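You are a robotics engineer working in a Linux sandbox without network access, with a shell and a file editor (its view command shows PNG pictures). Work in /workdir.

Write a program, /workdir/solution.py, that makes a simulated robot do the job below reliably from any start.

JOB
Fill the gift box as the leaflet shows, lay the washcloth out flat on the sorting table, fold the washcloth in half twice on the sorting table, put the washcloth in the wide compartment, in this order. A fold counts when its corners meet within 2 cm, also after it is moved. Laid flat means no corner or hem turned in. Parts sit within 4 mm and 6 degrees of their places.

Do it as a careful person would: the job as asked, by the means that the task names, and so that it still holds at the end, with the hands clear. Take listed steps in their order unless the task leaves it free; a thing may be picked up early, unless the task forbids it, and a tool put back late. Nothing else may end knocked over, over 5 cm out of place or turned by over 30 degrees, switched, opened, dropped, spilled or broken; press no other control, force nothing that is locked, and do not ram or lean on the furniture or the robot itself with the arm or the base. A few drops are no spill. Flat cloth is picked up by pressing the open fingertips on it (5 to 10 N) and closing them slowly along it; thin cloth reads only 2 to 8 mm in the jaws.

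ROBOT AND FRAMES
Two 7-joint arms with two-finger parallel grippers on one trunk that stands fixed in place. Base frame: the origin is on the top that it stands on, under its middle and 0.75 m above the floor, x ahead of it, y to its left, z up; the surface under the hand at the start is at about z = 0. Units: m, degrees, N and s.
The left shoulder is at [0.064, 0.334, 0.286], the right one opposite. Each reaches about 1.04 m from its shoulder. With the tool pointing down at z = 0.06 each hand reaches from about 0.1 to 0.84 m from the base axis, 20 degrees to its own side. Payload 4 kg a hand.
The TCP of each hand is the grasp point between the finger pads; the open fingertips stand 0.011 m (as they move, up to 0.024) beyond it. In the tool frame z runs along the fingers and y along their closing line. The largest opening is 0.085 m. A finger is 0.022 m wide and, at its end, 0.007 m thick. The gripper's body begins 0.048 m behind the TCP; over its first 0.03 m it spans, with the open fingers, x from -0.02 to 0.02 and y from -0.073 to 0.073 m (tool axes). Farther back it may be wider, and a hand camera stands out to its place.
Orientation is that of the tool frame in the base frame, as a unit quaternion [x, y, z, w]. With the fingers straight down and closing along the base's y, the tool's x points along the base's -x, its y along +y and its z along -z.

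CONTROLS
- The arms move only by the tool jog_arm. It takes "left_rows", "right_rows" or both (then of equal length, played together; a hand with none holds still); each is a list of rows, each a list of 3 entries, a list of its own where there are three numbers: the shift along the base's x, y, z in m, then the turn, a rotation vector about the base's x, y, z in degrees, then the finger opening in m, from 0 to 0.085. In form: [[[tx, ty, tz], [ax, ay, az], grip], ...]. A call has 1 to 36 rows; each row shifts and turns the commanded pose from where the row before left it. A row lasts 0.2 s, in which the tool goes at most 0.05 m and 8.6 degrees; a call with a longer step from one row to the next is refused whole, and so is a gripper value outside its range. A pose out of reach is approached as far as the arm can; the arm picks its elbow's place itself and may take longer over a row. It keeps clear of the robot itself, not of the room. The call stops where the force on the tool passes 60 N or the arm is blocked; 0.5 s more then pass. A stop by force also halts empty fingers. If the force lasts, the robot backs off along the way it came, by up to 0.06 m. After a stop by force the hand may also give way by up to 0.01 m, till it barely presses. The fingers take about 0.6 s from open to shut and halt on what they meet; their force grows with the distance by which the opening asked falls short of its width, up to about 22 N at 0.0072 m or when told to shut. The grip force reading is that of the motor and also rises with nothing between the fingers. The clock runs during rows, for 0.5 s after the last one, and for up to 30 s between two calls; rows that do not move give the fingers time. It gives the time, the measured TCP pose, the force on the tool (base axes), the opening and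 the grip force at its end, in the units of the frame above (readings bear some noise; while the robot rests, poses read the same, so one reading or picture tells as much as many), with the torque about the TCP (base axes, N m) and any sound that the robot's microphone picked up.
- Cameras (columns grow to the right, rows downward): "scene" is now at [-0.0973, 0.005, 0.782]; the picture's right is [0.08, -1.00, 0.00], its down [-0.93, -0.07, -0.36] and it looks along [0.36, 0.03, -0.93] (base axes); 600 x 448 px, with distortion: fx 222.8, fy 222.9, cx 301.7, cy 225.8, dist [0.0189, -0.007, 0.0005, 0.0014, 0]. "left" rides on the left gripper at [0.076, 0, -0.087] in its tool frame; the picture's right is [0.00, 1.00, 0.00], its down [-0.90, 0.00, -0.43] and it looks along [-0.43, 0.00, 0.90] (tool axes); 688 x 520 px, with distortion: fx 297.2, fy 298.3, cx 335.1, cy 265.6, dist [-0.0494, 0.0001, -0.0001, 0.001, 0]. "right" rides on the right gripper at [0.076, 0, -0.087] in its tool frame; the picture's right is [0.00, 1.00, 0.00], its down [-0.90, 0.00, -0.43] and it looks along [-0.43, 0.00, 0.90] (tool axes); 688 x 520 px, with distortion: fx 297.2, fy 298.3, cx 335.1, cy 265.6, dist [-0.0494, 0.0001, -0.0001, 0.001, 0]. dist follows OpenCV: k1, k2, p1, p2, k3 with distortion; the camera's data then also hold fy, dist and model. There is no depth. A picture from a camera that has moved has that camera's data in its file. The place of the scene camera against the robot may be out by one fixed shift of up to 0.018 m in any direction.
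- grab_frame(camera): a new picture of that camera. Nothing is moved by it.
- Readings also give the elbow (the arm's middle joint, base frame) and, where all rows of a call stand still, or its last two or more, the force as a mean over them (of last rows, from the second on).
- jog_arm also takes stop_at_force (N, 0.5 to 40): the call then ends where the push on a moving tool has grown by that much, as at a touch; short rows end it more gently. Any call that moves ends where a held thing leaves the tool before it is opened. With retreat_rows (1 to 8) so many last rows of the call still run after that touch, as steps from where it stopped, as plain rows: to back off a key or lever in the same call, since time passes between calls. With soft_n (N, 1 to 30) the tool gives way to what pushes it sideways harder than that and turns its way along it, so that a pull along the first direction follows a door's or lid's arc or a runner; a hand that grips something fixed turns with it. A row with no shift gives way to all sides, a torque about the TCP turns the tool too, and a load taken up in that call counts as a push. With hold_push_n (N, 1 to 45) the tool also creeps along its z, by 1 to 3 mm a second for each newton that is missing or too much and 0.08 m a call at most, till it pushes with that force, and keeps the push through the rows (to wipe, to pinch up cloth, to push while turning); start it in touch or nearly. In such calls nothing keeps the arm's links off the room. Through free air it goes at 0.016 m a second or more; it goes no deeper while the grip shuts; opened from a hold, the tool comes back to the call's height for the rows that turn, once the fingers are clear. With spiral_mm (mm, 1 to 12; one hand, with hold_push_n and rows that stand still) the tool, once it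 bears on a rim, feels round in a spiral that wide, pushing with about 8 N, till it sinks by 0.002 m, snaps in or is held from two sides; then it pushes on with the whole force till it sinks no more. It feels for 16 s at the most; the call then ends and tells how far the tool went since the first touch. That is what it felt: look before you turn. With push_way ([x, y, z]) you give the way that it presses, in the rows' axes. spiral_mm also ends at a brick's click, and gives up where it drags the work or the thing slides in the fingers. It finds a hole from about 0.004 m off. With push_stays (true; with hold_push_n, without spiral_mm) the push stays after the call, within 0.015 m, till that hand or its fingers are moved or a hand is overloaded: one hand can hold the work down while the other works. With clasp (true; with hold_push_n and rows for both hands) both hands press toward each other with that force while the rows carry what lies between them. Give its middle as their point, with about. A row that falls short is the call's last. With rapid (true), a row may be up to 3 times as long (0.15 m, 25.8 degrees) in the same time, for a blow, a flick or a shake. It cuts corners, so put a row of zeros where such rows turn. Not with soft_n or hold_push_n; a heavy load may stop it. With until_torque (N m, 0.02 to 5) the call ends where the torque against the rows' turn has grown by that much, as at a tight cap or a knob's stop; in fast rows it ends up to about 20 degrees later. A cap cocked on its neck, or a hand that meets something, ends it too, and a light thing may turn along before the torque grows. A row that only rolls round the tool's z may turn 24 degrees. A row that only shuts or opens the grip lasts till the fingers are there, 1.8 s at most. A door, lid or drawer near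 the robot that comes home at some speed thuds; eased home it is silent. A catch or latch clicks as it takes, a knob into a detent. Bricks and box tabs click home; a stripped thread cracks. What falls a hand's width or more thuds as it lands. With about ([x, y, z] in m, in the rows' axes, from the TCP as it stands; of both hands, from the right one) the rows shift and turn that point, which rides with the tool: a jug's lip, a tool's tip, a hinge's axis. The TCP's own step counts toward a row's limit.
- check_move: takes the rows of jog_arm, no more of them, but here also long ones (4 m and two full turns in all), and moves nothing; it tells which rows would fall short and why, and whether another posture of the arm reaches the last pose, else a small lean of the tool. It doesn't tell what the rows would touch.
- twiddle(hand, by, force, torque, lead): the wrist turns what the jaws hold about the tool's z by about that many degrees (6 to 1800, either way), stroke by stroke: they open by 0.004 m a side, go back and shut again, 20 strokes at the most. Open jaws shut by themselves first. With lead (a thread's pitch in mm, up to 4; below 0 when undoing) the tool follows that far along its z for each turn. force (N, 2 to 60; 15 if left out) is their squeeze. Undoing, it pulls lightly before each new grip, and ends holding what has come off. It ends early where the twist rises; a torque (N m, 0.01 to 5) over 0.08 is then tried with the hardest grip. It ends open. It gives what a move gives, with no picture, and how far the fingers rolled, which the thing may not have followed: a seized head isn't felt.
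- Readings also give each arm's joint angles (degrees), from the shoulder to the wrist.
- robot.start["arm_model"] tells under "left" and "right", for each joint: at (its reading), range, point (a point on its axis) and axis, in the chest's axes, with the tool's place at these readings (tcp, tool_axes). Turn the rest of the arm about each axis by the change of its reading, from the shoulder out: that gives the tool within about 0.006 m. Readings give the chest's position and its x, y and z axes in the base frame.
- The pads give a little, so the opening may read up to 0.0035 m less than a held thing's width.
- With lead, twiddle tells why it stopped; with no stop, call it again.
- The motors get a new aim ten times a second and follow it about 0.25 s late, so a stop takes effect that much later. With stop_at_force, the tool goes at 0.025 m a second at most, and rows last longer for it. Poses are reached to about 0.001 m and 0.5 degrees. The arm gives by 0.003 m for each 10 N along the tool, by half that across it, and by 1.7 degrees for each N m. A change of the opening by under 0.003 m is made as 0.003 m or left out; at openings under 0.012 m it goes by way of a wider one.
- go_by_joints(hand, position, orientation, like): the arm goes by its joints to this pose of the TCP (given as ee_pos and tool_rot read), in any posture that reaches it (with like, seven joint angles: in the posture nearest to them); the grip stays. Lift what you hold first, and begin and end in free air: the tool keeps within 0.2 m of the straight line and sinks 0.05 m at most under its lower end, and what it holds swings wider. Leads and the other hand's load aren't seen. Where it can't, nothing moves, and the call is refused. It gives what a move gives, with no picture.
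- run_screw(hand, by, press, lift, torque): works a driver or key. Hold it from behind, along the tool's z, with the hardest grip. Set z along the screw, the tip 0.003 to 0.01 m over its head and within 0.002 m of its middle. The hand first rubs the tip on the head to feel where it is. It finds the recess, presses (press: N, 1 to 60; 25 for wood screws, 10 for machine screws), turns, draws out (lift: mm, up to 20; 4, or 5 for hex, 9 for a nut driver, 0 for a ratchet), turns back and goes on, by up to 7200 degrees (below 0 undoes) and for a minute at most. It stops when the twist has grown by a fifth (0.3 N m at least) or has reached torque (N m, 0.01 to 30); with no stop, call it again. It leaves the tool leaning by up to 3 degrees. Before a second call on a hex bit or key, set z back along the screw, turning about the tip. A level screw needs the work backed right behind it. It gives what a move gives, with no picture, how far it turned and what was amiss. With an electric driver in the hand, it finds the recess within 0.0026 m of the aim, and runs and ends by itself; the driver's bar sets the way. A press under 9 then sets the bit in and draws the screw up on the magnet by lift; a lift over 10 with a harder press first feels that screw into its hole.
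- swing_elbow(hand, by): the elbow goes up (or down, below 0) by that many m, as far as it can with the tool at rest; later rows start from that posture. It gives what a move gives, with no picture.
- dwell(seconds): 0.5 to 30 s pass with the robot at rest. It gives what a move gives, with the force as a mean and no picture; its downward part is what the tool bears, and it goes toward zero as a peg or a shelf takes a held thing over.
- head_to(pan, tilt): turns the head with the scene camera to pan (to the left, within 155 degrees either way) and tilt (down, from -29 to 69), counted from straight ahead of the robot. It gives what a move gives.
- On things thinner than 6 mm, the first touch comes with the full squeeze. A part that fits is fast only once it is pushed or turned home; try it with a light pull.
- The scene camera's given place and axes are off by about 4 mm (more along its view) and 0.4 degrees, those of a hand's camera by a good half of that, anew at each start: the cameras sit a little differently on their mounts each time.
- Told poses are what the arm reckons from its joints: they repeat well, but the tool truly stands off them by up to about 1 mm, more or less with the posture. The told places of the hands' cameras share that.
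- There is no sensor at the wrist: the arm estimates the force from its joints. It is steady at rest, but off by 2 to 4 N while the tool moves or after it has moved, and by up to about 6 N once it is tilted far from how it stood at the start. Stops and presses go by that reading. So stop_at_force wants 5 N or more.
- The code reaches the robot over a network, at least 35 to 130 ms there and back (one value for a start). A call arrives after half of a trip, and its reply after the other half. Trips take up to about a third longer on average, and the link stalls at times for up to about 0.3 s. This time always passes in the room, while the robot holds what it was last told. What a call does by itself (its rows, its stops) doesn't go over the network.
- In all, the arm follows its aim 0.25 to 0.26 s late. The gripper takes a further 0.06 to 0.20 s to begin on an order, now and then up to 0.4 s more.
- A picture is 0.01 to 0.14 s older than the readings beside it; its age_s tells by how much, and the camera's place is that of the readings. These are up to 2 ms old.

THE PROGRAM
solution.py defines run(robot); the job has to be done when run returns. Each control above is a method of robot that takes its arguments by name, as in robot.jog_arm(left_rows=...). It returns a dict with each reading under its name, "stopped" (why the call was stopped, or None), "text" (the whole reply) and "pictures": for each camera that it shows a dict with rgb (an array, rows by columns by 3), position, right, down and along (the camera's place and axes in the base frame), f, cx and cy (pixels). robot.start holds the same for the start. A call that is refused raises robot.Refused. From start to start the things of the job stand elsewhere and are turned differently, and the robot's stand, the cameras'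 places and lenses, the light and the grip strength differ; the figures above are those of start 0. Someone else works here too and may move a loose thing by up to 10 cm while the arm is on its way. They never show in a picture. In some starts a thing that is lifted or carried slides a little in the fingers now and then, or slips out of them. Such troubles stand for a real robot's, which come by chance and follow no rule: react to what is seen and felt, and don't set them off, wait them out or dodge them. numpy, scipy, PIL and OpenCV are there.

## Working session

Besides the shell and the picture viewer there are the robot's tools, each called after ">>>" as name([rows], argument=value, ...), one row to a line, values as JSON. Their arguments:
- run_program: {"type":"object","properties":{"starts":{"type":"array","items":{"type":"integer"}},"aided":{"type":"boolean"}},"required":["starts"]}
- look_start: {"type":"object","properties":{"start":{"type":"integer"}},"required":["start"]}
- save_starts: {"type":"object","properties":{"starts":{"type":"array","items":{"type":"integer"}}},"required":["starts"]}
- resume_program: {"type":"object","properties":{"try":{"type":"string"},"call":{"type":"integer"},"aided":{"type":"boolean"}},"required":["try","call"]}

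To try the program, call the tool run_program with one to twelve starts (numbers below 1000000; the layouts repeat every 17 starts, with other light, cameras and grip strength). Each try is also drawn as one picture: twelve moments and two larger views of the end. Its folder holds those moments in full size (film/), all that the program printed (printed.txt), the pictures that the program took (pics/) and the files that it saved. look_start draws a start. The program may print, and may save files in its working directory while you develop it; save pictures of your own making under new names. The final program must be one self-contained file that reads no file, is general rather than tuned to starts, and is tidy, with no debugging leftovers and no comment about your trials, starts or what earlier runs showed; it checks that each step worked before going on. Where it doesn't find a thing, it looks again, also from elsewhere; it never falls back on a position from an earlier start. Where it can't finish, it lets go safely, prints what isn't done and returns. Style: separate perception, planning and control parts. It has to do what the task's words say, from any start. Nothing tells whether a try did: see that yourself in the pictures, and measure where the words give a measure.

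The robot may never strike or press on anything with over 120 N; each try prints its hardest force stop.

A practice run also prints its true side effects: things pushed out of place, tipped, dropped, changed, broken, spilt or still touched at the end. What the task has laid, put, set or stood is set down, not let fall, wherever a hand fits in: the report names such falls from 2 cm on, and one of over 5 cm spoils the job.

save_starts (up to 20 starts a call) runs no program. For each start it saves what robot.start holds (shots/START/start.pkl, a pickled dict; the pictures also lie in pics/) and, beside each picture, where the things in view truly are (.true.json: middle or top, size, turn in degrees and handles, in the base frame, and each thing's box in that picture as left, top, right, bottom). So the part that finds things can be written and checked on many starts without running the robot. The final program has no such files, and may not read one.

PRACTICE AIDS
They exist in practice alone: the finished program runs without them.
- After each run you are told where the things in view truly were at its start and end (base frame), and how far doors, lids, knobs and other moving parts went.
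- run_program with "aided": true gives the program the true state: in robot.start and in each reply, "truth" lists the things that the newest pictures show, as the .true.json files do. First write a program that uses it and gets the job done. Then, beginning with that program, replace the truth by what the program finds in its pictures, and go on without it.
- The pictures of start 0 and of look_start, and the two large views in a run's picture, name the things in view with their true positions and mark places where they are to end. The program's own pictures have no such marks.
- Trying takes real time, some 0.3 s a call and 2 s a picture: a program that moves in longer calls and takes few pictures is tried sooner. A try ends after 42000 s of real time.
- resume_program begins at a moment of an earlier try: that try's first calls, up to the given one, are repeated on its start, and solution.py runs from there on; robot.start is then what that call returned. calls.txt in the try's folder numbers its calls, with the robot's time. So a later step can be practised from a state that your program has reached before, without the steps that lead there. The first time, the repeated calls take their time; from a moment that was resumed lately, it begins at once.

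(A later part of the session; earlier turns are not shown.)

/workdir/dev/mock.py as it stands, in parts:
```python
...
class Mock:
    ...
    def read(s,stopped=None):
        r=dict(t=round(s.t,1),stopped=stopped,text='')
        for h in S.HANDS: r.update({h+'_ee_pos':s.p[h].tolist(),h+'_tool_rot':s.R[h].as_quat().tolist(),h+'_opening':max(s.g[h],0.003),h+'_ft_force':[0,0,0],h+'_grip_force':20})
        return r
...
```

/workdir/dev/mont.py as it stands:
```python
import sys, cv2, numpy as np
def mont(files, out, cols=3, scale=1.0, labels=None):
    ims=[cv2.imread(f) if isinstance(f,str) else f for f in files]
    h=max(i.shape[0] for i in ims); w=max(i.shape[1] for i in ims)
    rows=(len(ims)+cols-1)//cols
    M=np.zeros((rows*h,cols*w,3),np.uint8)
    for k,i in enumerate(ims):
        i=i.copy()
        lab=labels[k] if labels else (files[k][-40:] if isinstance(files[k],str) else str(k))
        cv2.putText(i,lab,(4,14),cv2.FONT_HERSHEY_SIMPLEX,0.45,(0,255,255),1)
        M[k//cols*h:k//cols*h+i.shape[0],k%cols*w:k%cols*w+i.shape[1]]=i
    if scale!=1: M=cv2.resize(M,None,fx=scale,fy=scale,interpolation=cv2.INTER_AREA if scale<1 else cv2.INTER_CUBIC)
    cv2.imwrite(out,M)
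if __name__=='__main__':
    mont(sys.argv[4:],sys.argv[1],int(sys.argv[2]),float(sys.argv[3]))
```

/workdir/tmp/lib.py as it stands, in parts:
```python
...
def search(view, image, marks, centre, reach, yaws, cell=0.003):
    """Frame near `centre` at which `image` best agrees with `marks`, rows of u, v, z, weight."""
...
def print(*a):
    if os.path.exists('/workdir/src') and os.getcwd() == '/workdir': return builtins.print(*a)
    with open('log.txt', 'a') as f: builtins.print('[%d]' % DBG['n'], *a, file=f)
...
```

```bash
cd /workdir; cat runs/113_start156/log.txt | cut -c1-220; echo; cat runs/113_start156/printed.txt | tail -20; wc -l src/*.py
```

```text
[5] box [0.478, -0.114, 0.0] -45.30228660271241 0.9976470588235294 [-0.00161268  0.00095147 -0.00579418  0.00365898  0.00283984  0.00779343]
[8] long strip t 38.1
[9]   rough [1.2, -0.9, 0.0] y0.1 t0/0.0@45 28
[10]   fine [0.5, -0.6, 0.0] y0.3 t0/0.0@45 27
[10]   grasp long strip Grasp(along=0.0, depth=0.02246909588943928, lean=8, width=0.003, wide=0.013600000000000001) yaws 135 135 room 0.0120 0.0163
[10]   gripped 0.0027 [-0.6 -1.  -0.4]
[11]   box (array([ 0.3, -0.2,  0. ]), '-0.01', 70)
[11]   above [0.4, 0.5, -0.1] y-0.3 t0/0.0@79 op 0.0027
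[11]    trim [ 0.1 -0.2 -0.3] 0.21 -> [ 0.3 -0.1 -0.2] 0.31
[11]   seat 0.0285 0 0 [-0.3 -1.6 -0.3] True
[11]   seat 0.0287 0 0 [-0.7 -1.3  0.1] True
[12]   handed back 0.040499999108015106 [0.3, 0.1, -0.5] y-0.1 t7/0.4@39 op 0.0032
[12] The long strip needs another try: it does not go in
[13]    truth [([0.691, 0.013, 0.066], 1.0, 12)]
[14]   rough [-1.3, 5.0, 38.0] y-0.9 t12/0.0@45 22
[15]   fine [-19.6, 14.7, 38.0] y-2.8 t12/0.0@45 23
[15]   grasp long strip Grasp(along=0.0, depth=0.02246909588943928, lean=8, width=0.003, wide=0.013600000000000001) yaws 139 135 room 0.0120 0.0163
[15]    jog right t 83.7 [0.717, 0.001, 0.101] goal [0.714, -0.001, 0.079] yaw 139/139 F [-7.9  0.7 38.3] op 0.0132 the right arm fell short
[15]      []
[15] The long strip needs another try: the right arm fell short
[15]    jog right t 85.9 [0.713, 0.0, 0.138] goal [0.717, 0.001, 0.16] yaw 139/139 F [ 0.5 -0.6 -0.5] op 0.0228 the right arm fell short
[15]      []
[16]    truth [([0.692, 0.015, 0.063], 6.0, 15)]
[17]   rough [115.8, -81.5, 35.0] y80.6 t15/0.0@45 22
[18]   fine [111.7, -68.3, 35.0] y80.6 t15/0.0@45 21
[18]   grasp long strip Grasp(along=0.0, depth=0.02246909588943928, lean=8, width=0.003, wide=0.013600000000000001) yaws 60 135 room 0.0120 0.0163
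[18]   gripped 0.0032 [-0.2 -0.3  1.6]
[19]   box None
[20]   above [121.8, 2.6, -231.5] y81.9 t8/8.1@179 op 0.0853
[21]   caught True [23.5, 3.2, -26.3] y-8.6 t8/2.5@87 op 0.0000
[21] The long strip needs another try: it catches on the rim
[22]    truth [([0.578, -0.112, 0.061], 81.0, 10)]
[23]   rough [-51.0, -185.8, 33.0] y-83.8 t10/0.0@45 15
[24]   fine None 9
[25]   fine None 6
[26]   rough None 7
[27]   rough None 11
[28]   rough None 9
[28] The long strip needs another try: the long strip is not in sight
[29]    truth [([0.578, -0.112, 0.061], 81.0, 10)]
[30]   rough None 9
[31]   rough None 9
[32]   rough None 10
[33]   rough None 10
[33] The long strip needs another try: the long strip is not in sight
[34]    truth [([0.578, -0.112, 0.061], 81.0, 10)]
[34] Traceback (most recent call last):
  File "solution.py", line 2497, in run
    box.fill(plan_parts(survey.explore(box.look_around)))
    ~~~~~~~~^^^^^^^^^^^^^^^^^^^^^^^^^^^^^^^^^^^^^^^^^^^^^
  File "solution.py", line 2010, in fill
    raise Failed(f"the {part.name} is not in the box")
<run_path>.Failed: the long strip is not in the box

[34] Not done: fill the gift box; lay the washcloth flat, fold it twice and put it in the box (the long strip is not in the box).
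[34] end 172.7

    44 src/a_head.py
   158 src/b_geometry.py
   197 src/c_control.py
   118 src/d_view.py
   151 src/e_shapes.py
   178 src/f_parts.py
   163 src/h_cloth_seen.py
   166 src/j_room.py
   151 src/k_box_plan.py
   354 src/k_cloth_plan.py
   131 src/n_worker.py
   201 src/o_box_job.py
   397 src/p_cloth_job.py
    78 src/y_debug.py
    19 src/z_main.py
  2506 total
```

```bash
cd /workdir; cat src/o_box_job.py
```

```text
# ======================================================================================
# The job: the gift box
# ======================================================================================

class BoxWork(Worker):
    """The right hand puts the parts into the box one by one."""

    # Where to look for parts and with which yaw, in the box's frame. Strips are seen at a slant.
    JAR_VANTAGES = ((0.22, -0.02, 90), (0.25, 0.08, 270), (0.05, -0.05, 90), (0.35, -0.1, 90))
    STRIP_VANTAGES = ((0.21, 0.15, 270), (0.22, -0.1, 90), (0.1, 0.05, 180), (0.3, 0.05, 0))

    def __init__(self, arms, room):
        super().__init__(arms, room)
        self.placed = []

    def note_jars(self, view):
        """Keep track of the jars that are still to be packed."""
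        jars = self.room.jars
        for colour in COLOURS.keys() - {part.colour for part in self.placed}:
            known = jars[colour].origin if colour in jars else self.room.box.at(0.22, -0.07)
            for place in sorted(spot_jars(view, colour), key=lambda place: span(place, known)):
                lid = span(place, known) < 0.3 and outline_jar([view], colour, place)
                if lid and lid_shows(view, colour, lid):
                    jars[colour] = lid
                    break

    def look_around(self, vantage=JAR_VANTAGES[0]):
        """A picture of the parts from high above."""
        u, v, turn = vantage
        box = self.room.box
        view = self.look_at("right", box.at(u, v), 0.36, [box.yaw + turn, box.yaw + turn + 180])
        self.note_jars(view)
        return view

    def find_strip(self, part):
        """Measure a strip from beside its middle, where both ends show alike."""
        for vantage in self.STRIP_VANTAGES:
            view, box = self.look_around(vantage), self.room.box
            strip = spot_strip(view, part.length, box.at(0.16, 0.03), 0.2, box, 0.45)
            print("  rough", strip and true_part(part, strip), DBG["strip_fit"].pieces) #DBG
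            if strip is None:
                continue
            nearer = math.copysign(1, strip.to_local(view.position)[1])
            for side in (nearer, -nearer):
                view = self.look_at("right", strip.at(0, side * 0.045), 0.14, [strip.yaw - side * 90])
                close = spot_strip(view, part.length, strip.origin, 0.024, box, 0.7)
                print("  fine", close and true_part(part, close), DBG["strip_fit"].pieces) #DBG
                if close:
                    return close
        raise Failed(f"the {part.name} is not in sight")

    def find_jar(self, part):
        """Measure a jar's lid from two sides."""
        for vantage in (None, *self.JAR_VANTAGES):
            if vantage:
                self.look_around(vantage)
            if part.colour not in self.room.jars:
                continue
            views, lid = [], self.room.jars[part.colour]
            for turn in (90, 180):
                yaws = [self.room.box.yaw + turn + half for half in (0, 180)]
                views.append(self.look_from("right", plan_hover(self.room, lid.origin, yaws)))
                lid = fit_lid(views, part.colour, outline_jar(views, part.colour, lid.origin))
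                print("  lid", lid and (true_part(part, lid), DBG["lid_fit"].pieces)) #DBG
                if lid is None:
                    break
            else:
                upright = Frame(lid.origin, 0.0) if lid.tilt < 5 else None
                return fit_lid(views, part.colour, upright, (0.01, 0.01, 0.005, 0, 0, 0)) or lid
        raise Failed(f"the {part.name} is not in sight")

    def take(self, part, grasp, start):
        """Grip the part; returns the grasp as it came out."""
        arms = self.arms
        pose = grasp.pose(start, grasp.wide)
        self.travel("right", pose.shifted(start.axes[2] * 0.06))
        if part.colour and not lid_shows(arms.look("right"), part.colour, start):
            raise Failed("it has been moved")
        arms.go("right", pose.shifted(start.axes[2] * 0.03))
        if arms.probe({"right": pose}, force=8.0):
            raise Failed("something is in the fingers' way")
        arms.set_grip("right", 0.0)
        print("  gripped", arms.opening("right"), arms.force("right")) #DBG
        self.check_held(part)
        return grasp.as_taken(start, arms.pose("right"))

    def holds(self, part):
        return self.arms.grip["right"] == 0 and -0.0016 < self.arms.opening("right") - part.width < 0.003

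    def check_held(self, part):
        if not self.holds(part):
            raise Failed("it is not in the fingers")

    def seat(self, part, grasp, end):
        """Lower the part till it stands; where it catches, try a little to the side."""
        arms = self.arms
        for along, across in SEAT_OFFSETS[part.length]:
            seat = grasp.pose(end.moved((along, across, 0)))
            if along or across:
                above = arms.pose("right").p[2] - seat.p[2] + 0.005
                arms.go("right", arms.commanded("right").raised(0.005), seat.raised(above))
            arms.creep("right", [seat], 7.0, 0.02 if part.colour else 0.0018)
            self.check_held(part)
            print("  seat %.4f" % (arms.pose("right").p[2] - seat.p[2]), along, across, arms.force("right"), bool(arms.reading["stopped"])) #DBG
            if arms.pose("right").p[2] - seat.p[2] < 0.01:
                return
        raise Failed("it does not go in")

    def let_go(self, grasp):
        loose = self.arms.commanded("right").opened(grasp.loose)
        self.arms.go("right", loose, loose.raised(0.01), loose.raised(0.025), loose.raised(0.09))

    def carry(self, part, grasp, start, end):
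        poses = plan_carry(grasp, part, start, end)
        self.arms.go("right", *poses[:2], step=0.025)
        self.arms.go("right", *poses[2:], step=0.035)
        self.check_held(part)

    def set_in(self, part, grasp, end):
        arms = self.arms
        turn = round((end.yaw - part.goal(self.room.box).yaw) / 15) * 15
        self.follow_box(arms.look("right"))
        print("  above", true_in_hand(part, grasp, end, arms)) #DBG
        end = part.goal(self.room.box).moved((0, 0, 0), turn)
        dip, level = plan_entry(grasp, part, end)
        arms.go("right", dip[0].raised(0.016), dip[0].raised(0.008), step=0.02)
        caught = arms.creep("right", dip, force=7.0)
        if level and (caught or arms.creep("right", level, force=14.0)):
            arms.look("right"); print("  caught", caught, true_in_hand(part, grasp, end, arms)) #DBG
            raise Failed("it catches on the rim")
        arms.trim("right")
        self.seat(part, grasp, end)
        print("   end off", np.round(ab((arms.pose("right").p - grasp.pose(end).p) * 1e3), 1), "%.2f" % (arms.pose("right").yaw - grasp.pose(end).yaw)) #DBG
        self.let_go(grasp)

    def check_place(self, part):
        """Look at the part from where the hand has drawn back to, and from two more places."""
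        above = self.arms.commanded("right")
        for side in (0, 1, -1) if part.colour else (1, -1):
            if side:
                self.arms.go("right", plan_aside(above, self.room.box, side))
            view = self.arms.look("right")
            self.follow_box(view)
            goal = part.goal(self.room.box)
            stands = jar_stands(view, part.colour, goal) if part.colour else strip_stands(view, part.length, goal)
            print("  placed", true_part(part, goal), stands, DBG["stands"]) #DBG
            if stands:
                return
        raise Failed("it does not stand in its place")

    def hand_back(self, part, grasp, start):
        """Stand a part that sits askew in the fingers down, to take it anew: a strip in its
        holder, a jar in the wide compartment."""
        arms = self.arms
        if part.colour:
            start = Frame(self.room.box.at(0, WIDE_MIDDLE, BOX_FLOOR + part.height), start.yaw)
        pose, over = arms.commanded("right"), plan_carry(grasp, part, start, start)[-1]
        arms.go("right", pose.raised(over.p[2] - pose.p[2]), over, over.raised(-0.04), step=0.03)
        arms.probe({"right": grasp.pose(start)}, force=7.0)
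        arms.look("right"); print("  handed back", arms.pose("right").p[2] - grasp.pose(start).p[2], true_in_hand(part, grasp, start, arms)) #DBG
        self.let_go(grasp)

    def back_off(self):
        """Open the fingers a little and draw them straight out."""
        pose = self.arms.pose("right")
        pose = pose.opened(max(pose.grip, min(self.arms.opening("right") + 0.01, WIDE_OPEN)))
        with suppress(Stopped):
            self.arms.go("right", pose, pose.raised(max(0.0, 0.16 - pose.p[2])), step=0.025)

    def pack(self, part):
        seen = self.find_jar(part) if part.colour else self.find_strip(part)
        self.room.jars.pop(part.colour, None)
        grasp, start, end = plan_grasp(self.room, part, seen, part.goal(self.room.box))
        grasp, box = self.take(part, grasp, start), self.room.box
        try:
            self.carry(part, grasp, start, end)
            self.set_in(part, grasp, end)
        except Failed:
            if self.holds(part):
                self.hand_back(part, grasp, start.carried(box, self.room.box))
            raise
        self.room.note_packed(part)
        self.check_place(part)
        self.placed.append(part)

    def fill(self, parts):
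        self.park("left")
        for part in parts:
            print(part.name, "t", self.arms.reading["t"]) #DBG
            for _ in range(5):
                try:
                    self.pack(part)
                    break
                except Failed as trouble:
                    print(f"The {part.name} needs another try: {trouble}")
                    self.back_off()
                    self.arms.look("right"); print("   truth", [(ab(t["centre"]), t["yaw"] + 45, t["tilt"]) for t in DBG["truth"].get(part.name)]) #DBG
            else:
                raise Failed(f"the {part.name} is not in the box")
```

```bash
cd /workdir; cat src/k_box_plan.py; cat src/n_worker.py
```

```text
# ======================================================================================
# Planning: the parts of the gift box
# ======================================================================================

CARRY_HEIGHT = 0.094

# Shifts along and across the hand's plane that are tried in turn where a part does not go in.
SEAT_OFFSETS = {
    LONG_STRIP: ((0, 0), (0, 0)),
    SHORT_STRIP: ((0, 0), (0, 0), (0, 0.001), (0, -0.001), (0.001, 0), (-0.001, 0), (0, 0.002), (0, -0.002)),
    0.0: ((0, 0), (0.004, 0), (-0.004, 0), (0, 0.003), (0, -0.003))}


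@dataclass
class Part:
    """A strip (with a length) or a jar (with a colour), and its place in the box's frame."""
    name: str
    place: tuple
    length: float = 0.0
    colour: str = ""

    @property
    def height(self):
        return JAR_HEIGHT if self.colour else STRIP_HEIGHT

    @property
    def width(self):
        return 2 * LID_RADIUS if self.colour else STRIP_THICKNESS

    def goal(self, box):
        """The frame on its top when it is in its place."""
        u, v, turn = self.place
        return Frame(box.at(u, v, BOX_FLOOR + self.height), box.yaw + turn)


def plan_parts(rows):
    """The parts in the order of the leaflet; `rows` are the colours that it shows."""
    inner = BOX_HALF - BOX_WALL
    u, v = (inner[0] + SLOT_OFFSET) / 2, (inner[1] + NARROW_MIDDLE) / 2 + 0.0007
    return ([Part("long strip", (0, NARROW_MIDDLE, 0), LONG_STRIP)]
            + [Part("short strip", (side * SLOT_OFFSET, NARROW_MIDDLE, 90), SHORT_STRIP)
               for side in (-1, 1)]
            + [Part(colour + " jar", (column * u, NARROW_MIDDLE + side * v, 0), colour=colour)
               for row, side in zip(rows, (1, -1)) for colour, column in zip(row, (-1, 0, 1))])


@dataclass
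class Grasp:
    """The right hand on a part: fingertips `along` its u and `depth` under its top, leant along u.

    The fingers come onto the part `wide` open.
    """
    along: float
    depth: float
    lean: float
    width: float
    wide: float = WIDE_OPEN

    def pose(self, frame, opening=0.0):
        local = Pose.from_tip((self.along, 0, -self.depth), 0.0, unit(0) * self.lean, self.width)
        return wound("right", Pose.from_rotation(frame.to_base(local.p), frame.axes.T @ local.rot,
                                                 0.0, opening))

    def as_taken(self, frame, pose):
        """The grasp that a hand at `pose` has on the part at `frame`."""
        tip, way = frame.to_local(pose.opened(self.width).tip), frame.axes @ pose.rot[:, 2]
        return replace(self, along=tip[0], depth=-tip[2], lean=math.degrees(math.atan2(way[0], -way[2])))

    @property
    def loose(self):
        """The opening with which the fingers let go of the part."""
        return max(0.013, self.width + 0.005)


def grasp_room(room, grasp, frame, opening):
    """Room around the hand on its way down onto `frame`; negative where it does not reach."""
    poses = [grasp.pose(frame, opening).raised(by) for by in (0, 0.03, 0.09)]
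    if not all(in_reach("right", pose) for pose in poses):
        return -1.0
    return room.clearance(*poses, inside=True)


def plan_grasp(room, part, seen, goal):
    """A grasp that fits at both ends, with the part's frames there turned to suit it."""
    turns = range(0, 360, 15 if part.colour else 180)
    alongs = (0.0,) if part.length != SHORT_STRIP else (-0.032, -0.026, -0.02, 0.02, 0.026, 0.032)
    options = []
    for lean, along, turn in itertools.product(range(-40, 41, 4), alongs, turns):
        depth = (0.024 if part.length == LONG_STRIP else 0.016) - 0.011 * abs(math.sin(math.radians(lean)))
        grasp, end = Grasp(along, depth, lean, part.width), goal.moved((0, 0, 0), turn)
        clear = grasp_room(room, grasp, end, grasp.loose)
        if clear > 0.001:
            options.append((abs(lean) + 300 * abs(along) - 2500 * min(clear, 0.008), grasp, end))
    options.sort(key=lambda option: option[0])
    for wide, (_, grasp, end) in itertools.product((0.01 + 1.2 * part.width, 0.007 + part.width), options[:60]):
        grasp = replace(grasp, wide=max(wide, grasp.loose))
        starts = [(min(grasp_room(room, grasp, start, grasp.wide), 0.012), start)
                  for start in (replace(seen, yaw=(end if part.colour else seen).yaw + turn)
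                                for turn in turns)]
        clear, start = max(starts, key=lambda pair: pair[0] - 1e-5 * abs(
            grasp.pose(pair[1]).yaw - grasp.pose(end).yaw))
        if clear > 0.003:
            print("  grasp", part.name, grasp, "yaws %.0f %.0f" % (grasp.pose(start).yaw, grasp.pose(end).yaw), "room %.4f %.4f" % (clear, grasp_room(room, grasp, end, grasp.loose))) #DBG
            return grasp, start, end
    raise Failed(f"no room to take the {part.name}")


def plan_carry(grasp, part, start, end):
    """Poses that lift the part, turn it upright and bring it over its place."""
    top = CARRY_HEIGHT + part.height
    first, last = grasp.pose(start), grasp.pose(end)
    turn = last.yaw - first.yaw
    over = [grasp.pose(Frame(at_height((1 - share) * start.origin + share * end.origin, top),
                             start.yaw + turned * turn))
            for share, turned in ((0.0, 0.0), (0.25, 0.5), (0.5, 1.0), (1.0, 1.0))]
    return [first.raised(0.02)] + over


def plan_entry(grasp, part, end):
    """Poses that bring the part's foot under the rim, and poses that go on from there.

    A strip has hardly any room at its ends, so one end dips in first and is laid against its
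    wall before the other follows.
    """
    rise = BOX_RIM - BOX_FLOOR
    if part.colour:
        return [grasp.pose(end).raised(rise + 0.004)], []
    corner, pitch = np.array([-part.length / 2, 0, -part.height]), -math.degrees(0.008 / part.length)
    wall = -0.0024 if part.length == LONG_STRIP else -0.0008
    marks = [(0.003, 0.004, pitch), (0.003, -0.004, pitch), (wall, -0.004, pitch),
             (wall, -0.004, 0), (0.0, -0.0045, 0)]
    poses = [grasp.pose(end.moved(corner + [along, 0, rise + z], 0, pitch).moved(-corner))
             for along, z, pitch in marks]
    return poses[:2], poses[2:]


def plan_aside(pose, box, side):
    """From above a strip, a step toward the box's middle (1) or away from it (-1) to see its face."""
    across = unit(pose.yaw + 90)
    return pose.shifted(across * math.copysign(0.035, side * across @ (box.origin - pose.p)))


def plan_hover(room, lid, yaws):
    """An open hand above a jar, which its camera then sees at a slant."""
    for yaw in yaws:
        pose = plan_pose(room, "right", lid + UP * 0.075, yaw, grips=(WIDE_OPEN,), most=10)
        if pose:
            return pose
    return plan_view(room, "right", lid, 0.18, yaws)


# ======================================================================================
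# The job: getting to know the table
# ======================================================================================

class Worker:
    """What the steps of the job share: the arms, the room and the ways between places."""

    def __init__(self, arms, room):
        self.arms, self.room = arms, room

    def travel(self, hand, goal, step=0.045):
        """An arm that falls short gets a second go with its elbow raised."""
        with suppress(Stopped):
            return self.arms.go(hand, *plan_route(self.room, self.arms.pose(hand), goal), step=step)
        self.arms.raise_elbow(hand)
        self.arms.go(hand, *plan_route(self.room, self.arms.pose(hand), goal), step=step)

    def park(self, hand):
        arms = self.arms
        if span(arms.pose(hand).p, PARKED[hand].p) < 0.02:
            return
        try:
            self.travel(hand, PARKED[hand])
        except Stopped:
            if self.room.clearance(arms.pose(hand)) < 0.1 or arms.pose(hand).p[2] < 0.2:
                raise
        arms.raise_elbow(hand)
        arms.unwind(hand, PARKED[hand])

    def look_from(self, hand, pose):
        self.travel(hand, pose)
        return self.arms.look(hand)

    def look_at(self, hand, target, height, yaws):
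        return self.look_from(hand, plan_view(self.room, hand, np.asarray(target), height, yaws))

    def follow_box(self, view):
        """Measure the box again in a picture of the right hand: it stands on a loose board."""
        old = self.room.box
        fit = fit_box([view], old)
        print("  box", fit and (np.round((fit.frame.origin - old.origin) * 1e3, 1), "%.2f" % (fit.frame.yaw - old.yaw), fit.pieces)) #DBG
        if fit is None:
            target = old.at(0, 0, BOX_RIM)
            fit = spot_box(self.look_at("right", target, 0.35, [self.arms.pose("right").yaw]), target)
            if fit is None:
                raise Failed("the box is not in sight")
        self.room.move_box(fit.frame)

    def let_down(self):
        """Set down whatever the hands still hold right where they are, and raise them."""
        for hand in HANDS:
            with suppress(Failed):
                pose = self.arms.pose(hand)
                if self.arms.grips_something(hand):
                    self.arms.probe({hand: pose.raised(-pose.tip[2])})
                    self.arms.set_grip(hand, min(self.arms.opening(hand) + 0.015, WIDE_OPEN))
                pose = self.arms.pose(hand)
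                self.arms.go(hand, pose.raised(max(0.0, 0.2 - pose.p[2])))

    def find_leaflet(self):
        """Look from high above, ahead of the robot first and then to the sides."""
        for x, y in ((0.3, -0.13), (0.3, 0.05), (0.4, -0.25), (0.2, -0.1), (0.45, 0.1)):
            view = self.look_at("left", (x, y, 0), 0.5, (225, 180, 270))
            fit = spot_leaflet(view, (x, y))
            if fit:
                self.room.leaflet = fit.frame
                return
        raise Failed("the leaflet is not in sight")


class Survey(Worker):

    def rise(self):
        """Nothing is known of the table yet, so the hands first go straight up."""
        poses = {hand: self.arms.pose(hand) for hand in HANDS}
        with suppress(Stopped):
            self.arms.move({hand: [pose.raised(max(0.0, 0.36 - pose.p[2]))]
                            for hand, pose in poses.items()})

    def find_box(self):
        """Measure the box; its rim and floor also tell how the right camera sits and tints."""
        for x, y in ((0.38, -0.5), (0.3, -0.35), (0.5, -0.35), (0.25, -0.6), (0.5, -0.6)):
            overview = self.look_at("right", (x, y, 0), 0.45, (45, 90, 135))
            fit = spot_box(overview, (x, y))
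            if fit:
                self.room.box = box = fit.frame
                views = [self.look_at("right", box.at(0.02, -0.05, BOX_RIM), height, [box.yaw + turn])
                         for height, turn in ((0.2, 90), (0.17, 180), (0.2, 270))]
                fit = fit_box([overview] + views, box, mount_free=True)
            if fit:
                self.room.box, self.arms.mount["right"] = fit.frame, fit.mount
                self.arms.cast["right"] = white_of(views[0], fit.frame)
                print("box", ab(fit.frame.origin), fit.frame.yaw, fit.agreement, fit.mount) #DBG
                return
        raise Failed("the gift box is not in sight")

    def adjust_left_camera(self):
        box = self.room.box
        view = self.look_at("left", box.at(0, 0.03, BOX_RIM), 0.24, [box.yaw + 180, box.yaw + 270])
        fit = fit_box([view], box, NO_PLAY, mount_free=True)
        if fit:
            self.arms.mount["left"] = fit.mount
        self.arms.cast["left"] = white_of(view, box)

    def read_leaflet(self):
        for u, height in ((0.1, 0.27), (0.13, 0.23), (-0.1, 0.27), (0.0, 0.33)):
            leaflet = self.room.leaflet
            view = self.look_at("left", leaflet.at(u, 0, 0.04), height, [leaflet.yaw + 270])
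            rows = read_plan(view, leaflet)
            if rows:
                return rows
            self.find_leaflet()
        raise Failed("the leaflet's plan could not be read")

    def explore(self, look_at_parts):
        """Find everything on the table; returns the rows of jars that the leaflet shows."""
        for tries_left in (2, 1, 0):
            try:
                self.rise()
                self.find_leaflet()
                self.park("left")
                self.find_box()
                look_at_parts()
                self.adjust_left_camera()
                return self.read_leaflet()
            except Failed as trouble:
                if not tries_left:
                    raise
                print("Looking around once more:", trouble)
```

```bash
cd /workdir; ls runs/113_start156 | head -80; grep -n "" runs/113_start156/calls.txt | sed -n 20,60p | cut -c1-260
```

```text
calls.txt
film
film.png
h011.pkl
h012.pkl
h020.pkl
h021.pkl
log.txt
pics
printed.txt
solution.py
v001.pkl
v001.png
v002.pkl
v002.png
v003.pkl
v003.png
v004.pkl
v004.png
v005.pkl
v005.png
v006.pkl
v006.png
v007.pkl
v007.png
v008.pkl
v008.png
v009.pkl
v009.png
v010.pkl
v010.png
v011.pkl
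v011.png
v012.pkl
v012.png
v013.pkl
v013.png
v014.pkl
v014.png
v015.pkl
v015.png
v016.pkl
v016.png
v017.pkl
v017.png
v018.pkl
v018.png
v019.pkl
v019.png
v020.pkl
v020.png
v021.pkl
v021.png
v022.pkl
v022.png
v023.pkl
v023.png
v024.pkl
v024.png
v025.pkl
v025.png
v026.pkl
v026.png
v027.pkl
v027.png
v028.pkl
v028.png
v029.pkl
v029.png
v030.pkl
v030.png
v031.pkl
v031.png
v032.pkl
v032.png
v033.pkl
v033.png
v034.pkl
v034.png
20:20 43.5 s jog_arm
21:21 43.6 s grab_frame
22:22 45.7 s jog_arm
23:23 45.8 s grab_frame
24:24 49.0 s jog_arm
25:25 49.8 s jog_arm
26:26 51.7 s jog_arm
27:27 52.7 s jog_arm
28:28 54.1 s jog_arm
29:29 57.1 s jog_arm
30:30 57.2 s grab_frame
31:31 58.4 s jog_arm
32:32 59.9 s jog_arm
33:33 61.1 s jog_arm
34:34 62.0 s jog_arm
35:35 64.6 s jog_arm
36:36 65.8 s jog_arm
37:37 69.5 s jog_arm
38:38 70.8 s jog_arm
39:39 70.9 s grab_frame
40:40 72.9 s jog_arm
41:41 73.9 s jog_arm
42:42 74.0 s grab_frame
43:43 77.1 s jog_arm
44:44 77.2 s grab_frame
45:45 79.4 s jog_arm
46:46 79.5 s grab_frame
47:47 82.8 s jog_arm
48:48 83.7 s jog_arm
49:49 85.9 s jog_arm
50:50 86.0 s grab_frame
51:51 88.9 s jog_arm
52:52 89.0 s grab_frame
53:53 92.5 s jog_arm
54:54 92.7 s grab_frame
55:55 95.9 s jog_arm
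56:56 96.8 s jog_arm
57:57 98.6 s jog_arm
58:58 99.6 s jog_arm
59:59 101.0 s jog_arm
60:60 104.8 s jog_arm
```

```bash
cd /workdir; python3 dev/mont.py tmp/m.jpg 3 0.9 runs/113_start156/v011.png runs/113_start156/v012.png runs/113_start156/v013.png runs/113_start156/v015.png runs/113_start156/v016.png runs/113_start156/v019.png; cat src/c_control.py
```

```text
# ======================================================================================
# Control
# ======================================================================================

class Stopped(Failed):
    """A move ended before its goal."""


class Arms:
    """Moves the hands through poses and keeps the latest readings."""

    ROWS_PER_CALL = 36
    TURN_PER_ROW = 8.0
    ARRIVED = 0.02
    THINNEST = 0.0013

    def __init__(self, robot):
        self.robot = robot
        self.reading = robot.start
        self.mount = {camera: np.zeros(6) for camera in (*HANDS, "scene")}
        self.cast = {camera: np.ones(3) for camera in (*HANDS, "scene")}
        self.grip = {hand: min(self.opening(hand), WIDE_OPEN) for hand in HANDS}
        self.yaw = dict.fromkeys(HANDS, 0.0)
        self.yaw = {hand: wound(hand, self.pose(hand)).yaw for hand in HANDS}
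        self.aim = {hand: self.pose(hand) for hand in HANDS}

    def pose(self, hand):
        rot = Rotation.from_quat(self.reading[hand + "_tool_rot"]).as_matrix()
        return Pose.from_rotation(self.reading[hand + "_ee_pos"], rot, self.yaw[hand],
                                  self.grip[hand])

    def commanded(self, hand):
        """Where the next rows start: the last aim, unless the hand is plainly somewhere else."""
        aim, now = self.aim[hand], self.pose(hand)
        near = math.dist(aim.p, now.p) < 0.0012 and np.linalg.norm(turn_between(aim, now)) < 0.7
        return aim.opened(now.grip) if near else now

    def opening(self, hand):
        return self.reading[hand + "_opening"]

    def force(self, hand):
        return np.array(self.reading[hand + "_ft_force"])

    def grips_something(self, hand):
        return self.grip[hand] == 0 and self.opening(hand) > self.THINNEST

    def tips_apart(self):
        return np.linalg.norm(self.pose("left").tip - self.pose("right").tip)

    def _call(self, control, **arguments):
        try:
            return getattr(self.robot, control)(**arguments)
        except self.robot.Refused as refusal:
            raise Failed(f"{control} was refused: {refusal}") from refusal

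    def look(self, camera):
        reply = self._call("grab_frame", camera=camera)
        log_picture(self, camera, reply) #DBG
        view = View(reply["pictures"][camera], self.cast[camera], self.reading.get(camera + "_opening"))
        return view.remounted(self.mount[camera])

    def wait(self, seconds):
        self.reading = self._call("dwell", seconds=seconds)

    def _steps(self, paths, step):
        """Cut the hands' paths, played leg by leg together, into poses one row apart."""
        steps = {hand: [self.commanded(hand)] for hand in paths}
        for leg in zip(*paths.values()):
            starts = [poses[-1] for poses in steps.values()]
            count = max(math.ceil(max(
                np.linalg.norm(b.p - a.p) / step, 1e-6,
                math.hypot(abs(b.yaw - a.yaw) + 0.1 * np.linalg.norm(np.subtract(b.lean, a.lean)),
                           np.linalg.norm(np.subtract(b.lean, a.lean))) / self.TURN_PER_ROW))
                for a, b in zip(starts, leg))
            for poses, a, b in zip(steps.values(), starts, leg):
                poses += [a.blend(b, (k + 1) / count) for k in range(count)]
        return steps

    @staticmethod
    def _rows(poses):
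        return [[(b.p - a.p).tolist(), turn_between(a, b).tolist(), float(b.grip)]
                for a, b in zip(poses, poses[1:])]

    def _play(self, steps, **options):
        """One call. Returns why it ended early, or None."""
        rows = {hand + "_rows": self._rows(poses) for hand, poses in steps.items()}
        self.reading = self._call("jog_arm", **rows, **options)
        trouble = self.reading["stopped"]
        for hand, poses in steps.items():
            now = self.pose(hand)
            nearest = min(poses[::-1], key=lambda q: np.linalg.norm(q.p - now.p)
                          + 0.002 * abs(wrap(q.yaw - now.yaw)))
            self.yaw[hand] = nearest.yaw
            self.aim[hand] = self.pose(hand) if trouble else poses[-1]
            self.grip[hand] = nearest.grip if trouble else poses[-1].grip
            slack = 0.3 if "out of reach" in self.reading["text"] else 1.0
            if not trouble and (np.linalg.norm(poses[-1].p - now.p) > self.ARRIVED * slack
                                or np.linalg.norm(turn_between(now, poses[-1])) > 12 * slack):
                trouble = f"the {hand} arm fell short"
        log_jog(self, steps, trouble) #DBG
        return trouble

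    def move(self, paths, step=0.045, **options):
        """Follow `paths` ({hand: [poses]}) at `step` metres a row; raises Stopped."""
        steps = self._steps(paths, step)
        for first in range(0, len(next(iter(steps.values()))) - 1, self.ROWS_PER_CALL):
            trouble = self._play({hand: poses[first:first + self.ROWS_PER_CALL + 1]
                                  for hand, poses in steps.items()}, **options)
            if trouble:
                raise Stopped(trouble)

    def carry(self, paths, step):
        """Like move; arms that get in each other's way make for the goal again with raised elbows."""
        for hand in paths:
            self.raise_elbow(hand)
        try:
            self.move(paths, step)
        except Stopped:
            if self.reading["stopped"]:
                raise
            for hand in paths:
                self.raise_elbow(hand)
            self.move({hand: path[-1:] for hand, path in paths.items()}, step)

    def go(self, hand, *poses, step=0.045, **options):
        self.move({hand: list(poses)}, step, **options)

    def probe(self, goals, force=5.0, step=0.02):
        """Creep toward `goals` ({hand: pose}); True if a hand met resistance on the way."""
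        return self._feel({hand: [goal] for hand, goal in goals.items()}, force, step)

    def creep(self, hand, poses, force, step=0.02):
        """Like probe, for one hand along several poses."""
        return self._feel({hand: poses}, force, step)

    def _feel(self, paths, force, step):
        try:
            self.move(paths, step, stop_at_force=force)
        except Stopped:
            if not self.reading["stopped"]:
                raise
            return True
        return False

    def trim(self, hand):
        """Make up for what the hand lags behind its aim, sideways and in yaw."""
        aim, now = self.commanded(hand), self.pose(hand)
        self.go(hand, replace(aim, p=aim.p + at_height(aim.p - now.p, 0), yaw=2 * aim.yaw - now.yaw))
        self.aim[hand] = aim
        print("   trim", np.round(ab((aim.p - now.p) * 1e3), 1), "%.2f" % (aim.yaw - now.yaw), "->", np.round(ab((aim.p - self.pose(hand).p) * 1e3), 1), "%.2f" % (aim.yaw - self.pose(hand).yaw)) #DBG

    def press(self, hand, poses, force):
        """Play `poses`, one to a row, while the hand bears on what is under it."""
        now = self.pose(hand)
        poses = [pose.shifted(now.p - poses[0].p) for pose in poses]
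        rows = [[(b.tip - a.tip).tolist(), [0.0, 0.0, 0.0], float(b.grip)]
                for a, b in zip(poses[:1] * 2 + poses, poses[:1] + poses)]
        self.reading = self._call("jog_arm", **{hand + "_rows": rows}, hold_push_n=force)
        self.grip[hand] = poses[-1].grip

    def raise_elbow(self, hand):
        """The elbow drifts over many moves, which would run the shoulder into its stop."""
        drift = math.dist(self.reading[hand + "_elbow"], highest_elbow(hand, self.pose(hand)))
        if drift > 0.08:
            before = self.reading[hand + "_joint angles"] #DBG
            self.reading = self._call("swing_elbow", hand=hand, by=0.3)
            print("   elbow", hand, "%.3f -> %.3f" % (drift, math.dist(self.reading[hand + "_elbow"], highest_elbow(hand, self.pose(hand)))), before, self.reading[hand + "_joint angles"], ab(self.pose(hand).p)) #DBG

    def unwind(self, hand, pose):
        """Go to `pose` by the joints if the arm has rolled over; only for hands in free air."""
        there = math.dist(self.pose(hand).p, pose.p) < self.ARRIVED
        if there and abs(self.reading[hand + "_joint angles"][2]) < 45:
            return
        sign, way = (1 if hand == "right" else -1), wrist_bearing(hand, pose)
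        print("   unwind", hand, self.reading[hand + "_joint angles"]) #DBG
        self.reading = self._call("go_by_joints", hand=hand, position=pose.p.tolist(),
                                  orientation=Rotation.from_matrix(pose.rot).as_quat().tolist(),
                                  like=[sign * way, 18, 0, 93, 0, 71, sign * (pose.yaw - way - 180)])
        print("   ->", self.reading[hand + "_joint angles"]) #DBG
        self.yaw[hand] = pose.yaw
        self.aim[hand] = self.pose(hand)

    def set_grip(self, hand, opening):
        self.go(hand, self.commanded(hand).opened(opening))

    def can_follow(self, paths):
        """Ask the robot whether the paths are in reach and clear of its own body."""
        steps = self._steps(paths, 0.045)
        count = len(next(iter(steps.values()))) - 1
        picks = np.unique(np.linspace(0, count, min(count, 24) + 1).round().astype(int))
        rows = {hand + "_rows": self._rows([poses[k] for k in picks])
                for hand, poses in steps.items()}
        text = self._call("check_move", **rows)["text"]
        if "every row is in reach" not in text: print("   check:", text[:260]) #DBG
        return "every row is in reach" in text
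```

View /workdir/tmp/m.jpg

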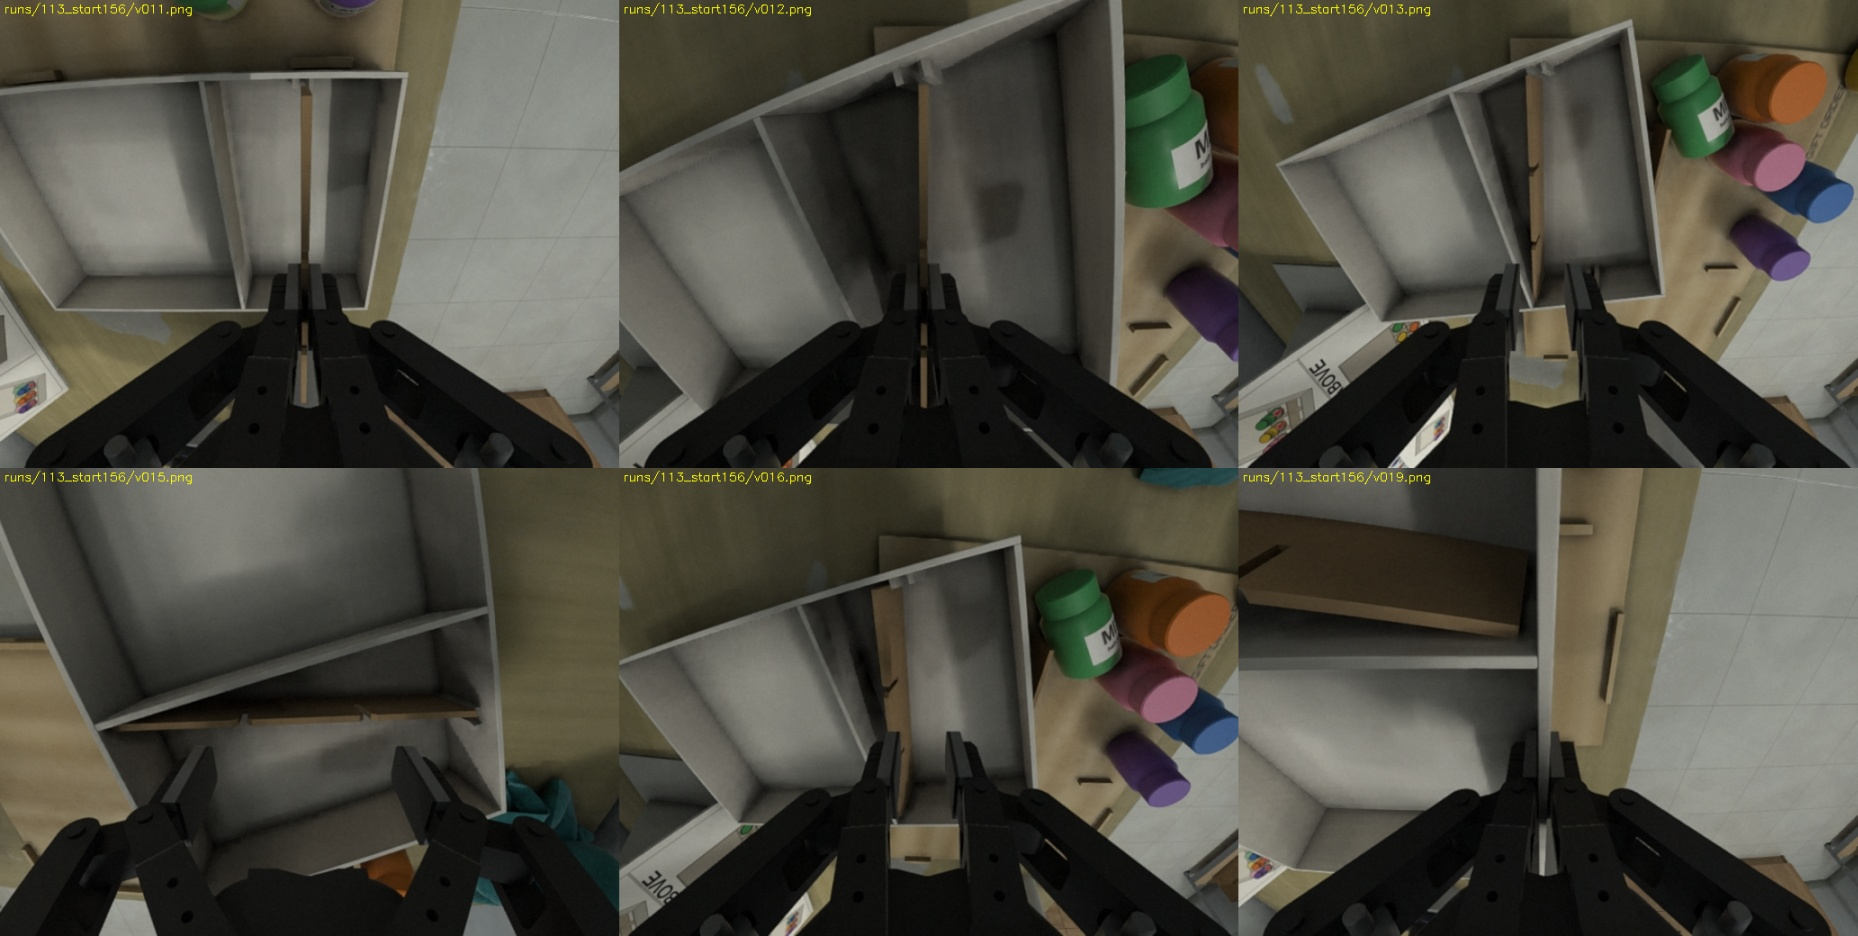

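```bash
cd /workdir; python3 - <<'E'
import glob,re
for f in sorted(glob.glob('runs/*/log.txt')):
    t=open(f).read()
    m=re.search(r'long strip t.*?(?=short strip t|\Z)',t,re.S)
    if not m: continue
    s=m.group(0)
    seats=re.findall(r'seat (-?[\d.]+) (\S+) (\S+) (\[.*?\]) (\w+)',s)
    ab=re.findall(r'above (.*)',s)
    r=int(f[5:8])
    if r<55: continue
    bad=[x for x in seats if float(x[0])>0.004] or 'caught' in s
    print(f[5:-8], ' | '.join(a[:44] for a in ab), [x[0] for x in seats], 'CAUGHT' if 'caught' in s else '', '<<<<' if bad else '')
E
```

```text
096_start136 [0.9, -0.3, -0.4] y0.2 t0/0.1@-90 op 0.0027 ['0.0012']  
096_start137 [1.6, 0.4, 0.2] y-0.2 t0/0.2@103 op 0.0028 ['0.0349', '0.0282', '0.0248', '0.0228', '0.0238', '0.0251', '0.0262', '0.0179']  <<<<
096_start138 [0.5, 0.4, -0.3] y-0.3 t0/0.2@-28 op 0.0029 ['0.0007']  
096_start139 [0.5, -0.7, 0.5] y-0.3 t0/0.2@-120 op 0.0029 ['0.0007']  
096_start140 [0.5, -0.1, 0.2] y-0.1 t0/0.2@-90 op 0.0029 ['0.0006']  
096_start141 [-0.4, 0.1, 0.2] y-0.4 t0/0.3@203 op 0.0027 ['0.0005']  
096_start143 [0.9, 0.4, -0.3] y0.3 t0/0.3@222 op 0.0027 ['0.0006']  
096_start145 [0.5, -0.3, -0.2] y-0.3 t0/0.3@-110 op 0.002 ['0.0009']  
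096_start146 [174.3, 198.6, -93.8] y-0.8 t77/0.4@169 op 0 ['0.0004']  
096_start148 [-0.3, -0.3, 0.2] y-0.1 t0/0.4@195 op 0.0029 ['0.0007']  
096_start150 [0.8, -0.3, -0.2] y0.3 t0/0.1@-115 op 0.0028 ['-0.0002']  
096_start151 [0.9, -0.3, 0.4] y0.0 t0/0.2@174 op 0.0028 ['0.0009']  
113_start152 [0.7, -0.0, 0.6] y-0.2 t0/0.3@-90 op 0.0029 ['0.0002']  
113_start153 [0.4, 0.6, 0.0] y-0.1 t0/0.2@55 op 0.0026 ['0.0016']  
113_start154 [0.8, -0.1, 0.4] y0.1 t0/0.3@-100 op 0.0027 ['0.0016']  
113_start155 [1.2, 0.6, -0.3] y0.4 t0/0.4@39 op 0.0029 ['-0.0000']  
113_start156 [0.4, 0.5, -0.1] y-0.3 t0/0.0@79 op 0.0027 | [121.8, 2.6, -231.5] y81.9 t8/8.1@179 op 0.0 ['0.0285', '0.0287'] CAUGHT <<<<
113_start157 [0.3, -0.2, 0.1] y0.5 t0/0.3@-90 op 0.0027 ['0.0013']  
113_start158 [-0.5, -0.9, 0.4] y0.2 t0/0.1@180 op 0.0028 ['0.0003']  
113_start159 [-0.1, -0.0, -1.0] y0.2 t0/0.3@-114 op 0.002 ['0.0011']  
113_start160 [1.1, 0.3, -0.3] y0.4 t0/0.3@-82 op 0.0026 ['-0.0000']  
113_start161 [0.1, 0.0, 0.1] y-0.2 t0/0.3@90 op 0.0027 ['0.0007']  
113_start162 [0.1, 0.3, -0.1] y0.3 t0/0.0@45 op 0.0029 ['0.0010']  
113_start163 [1.9, 1.0, 0.1] y-0.1 t0/0.2@-58 op 0.0028 ['0.0008']  
```

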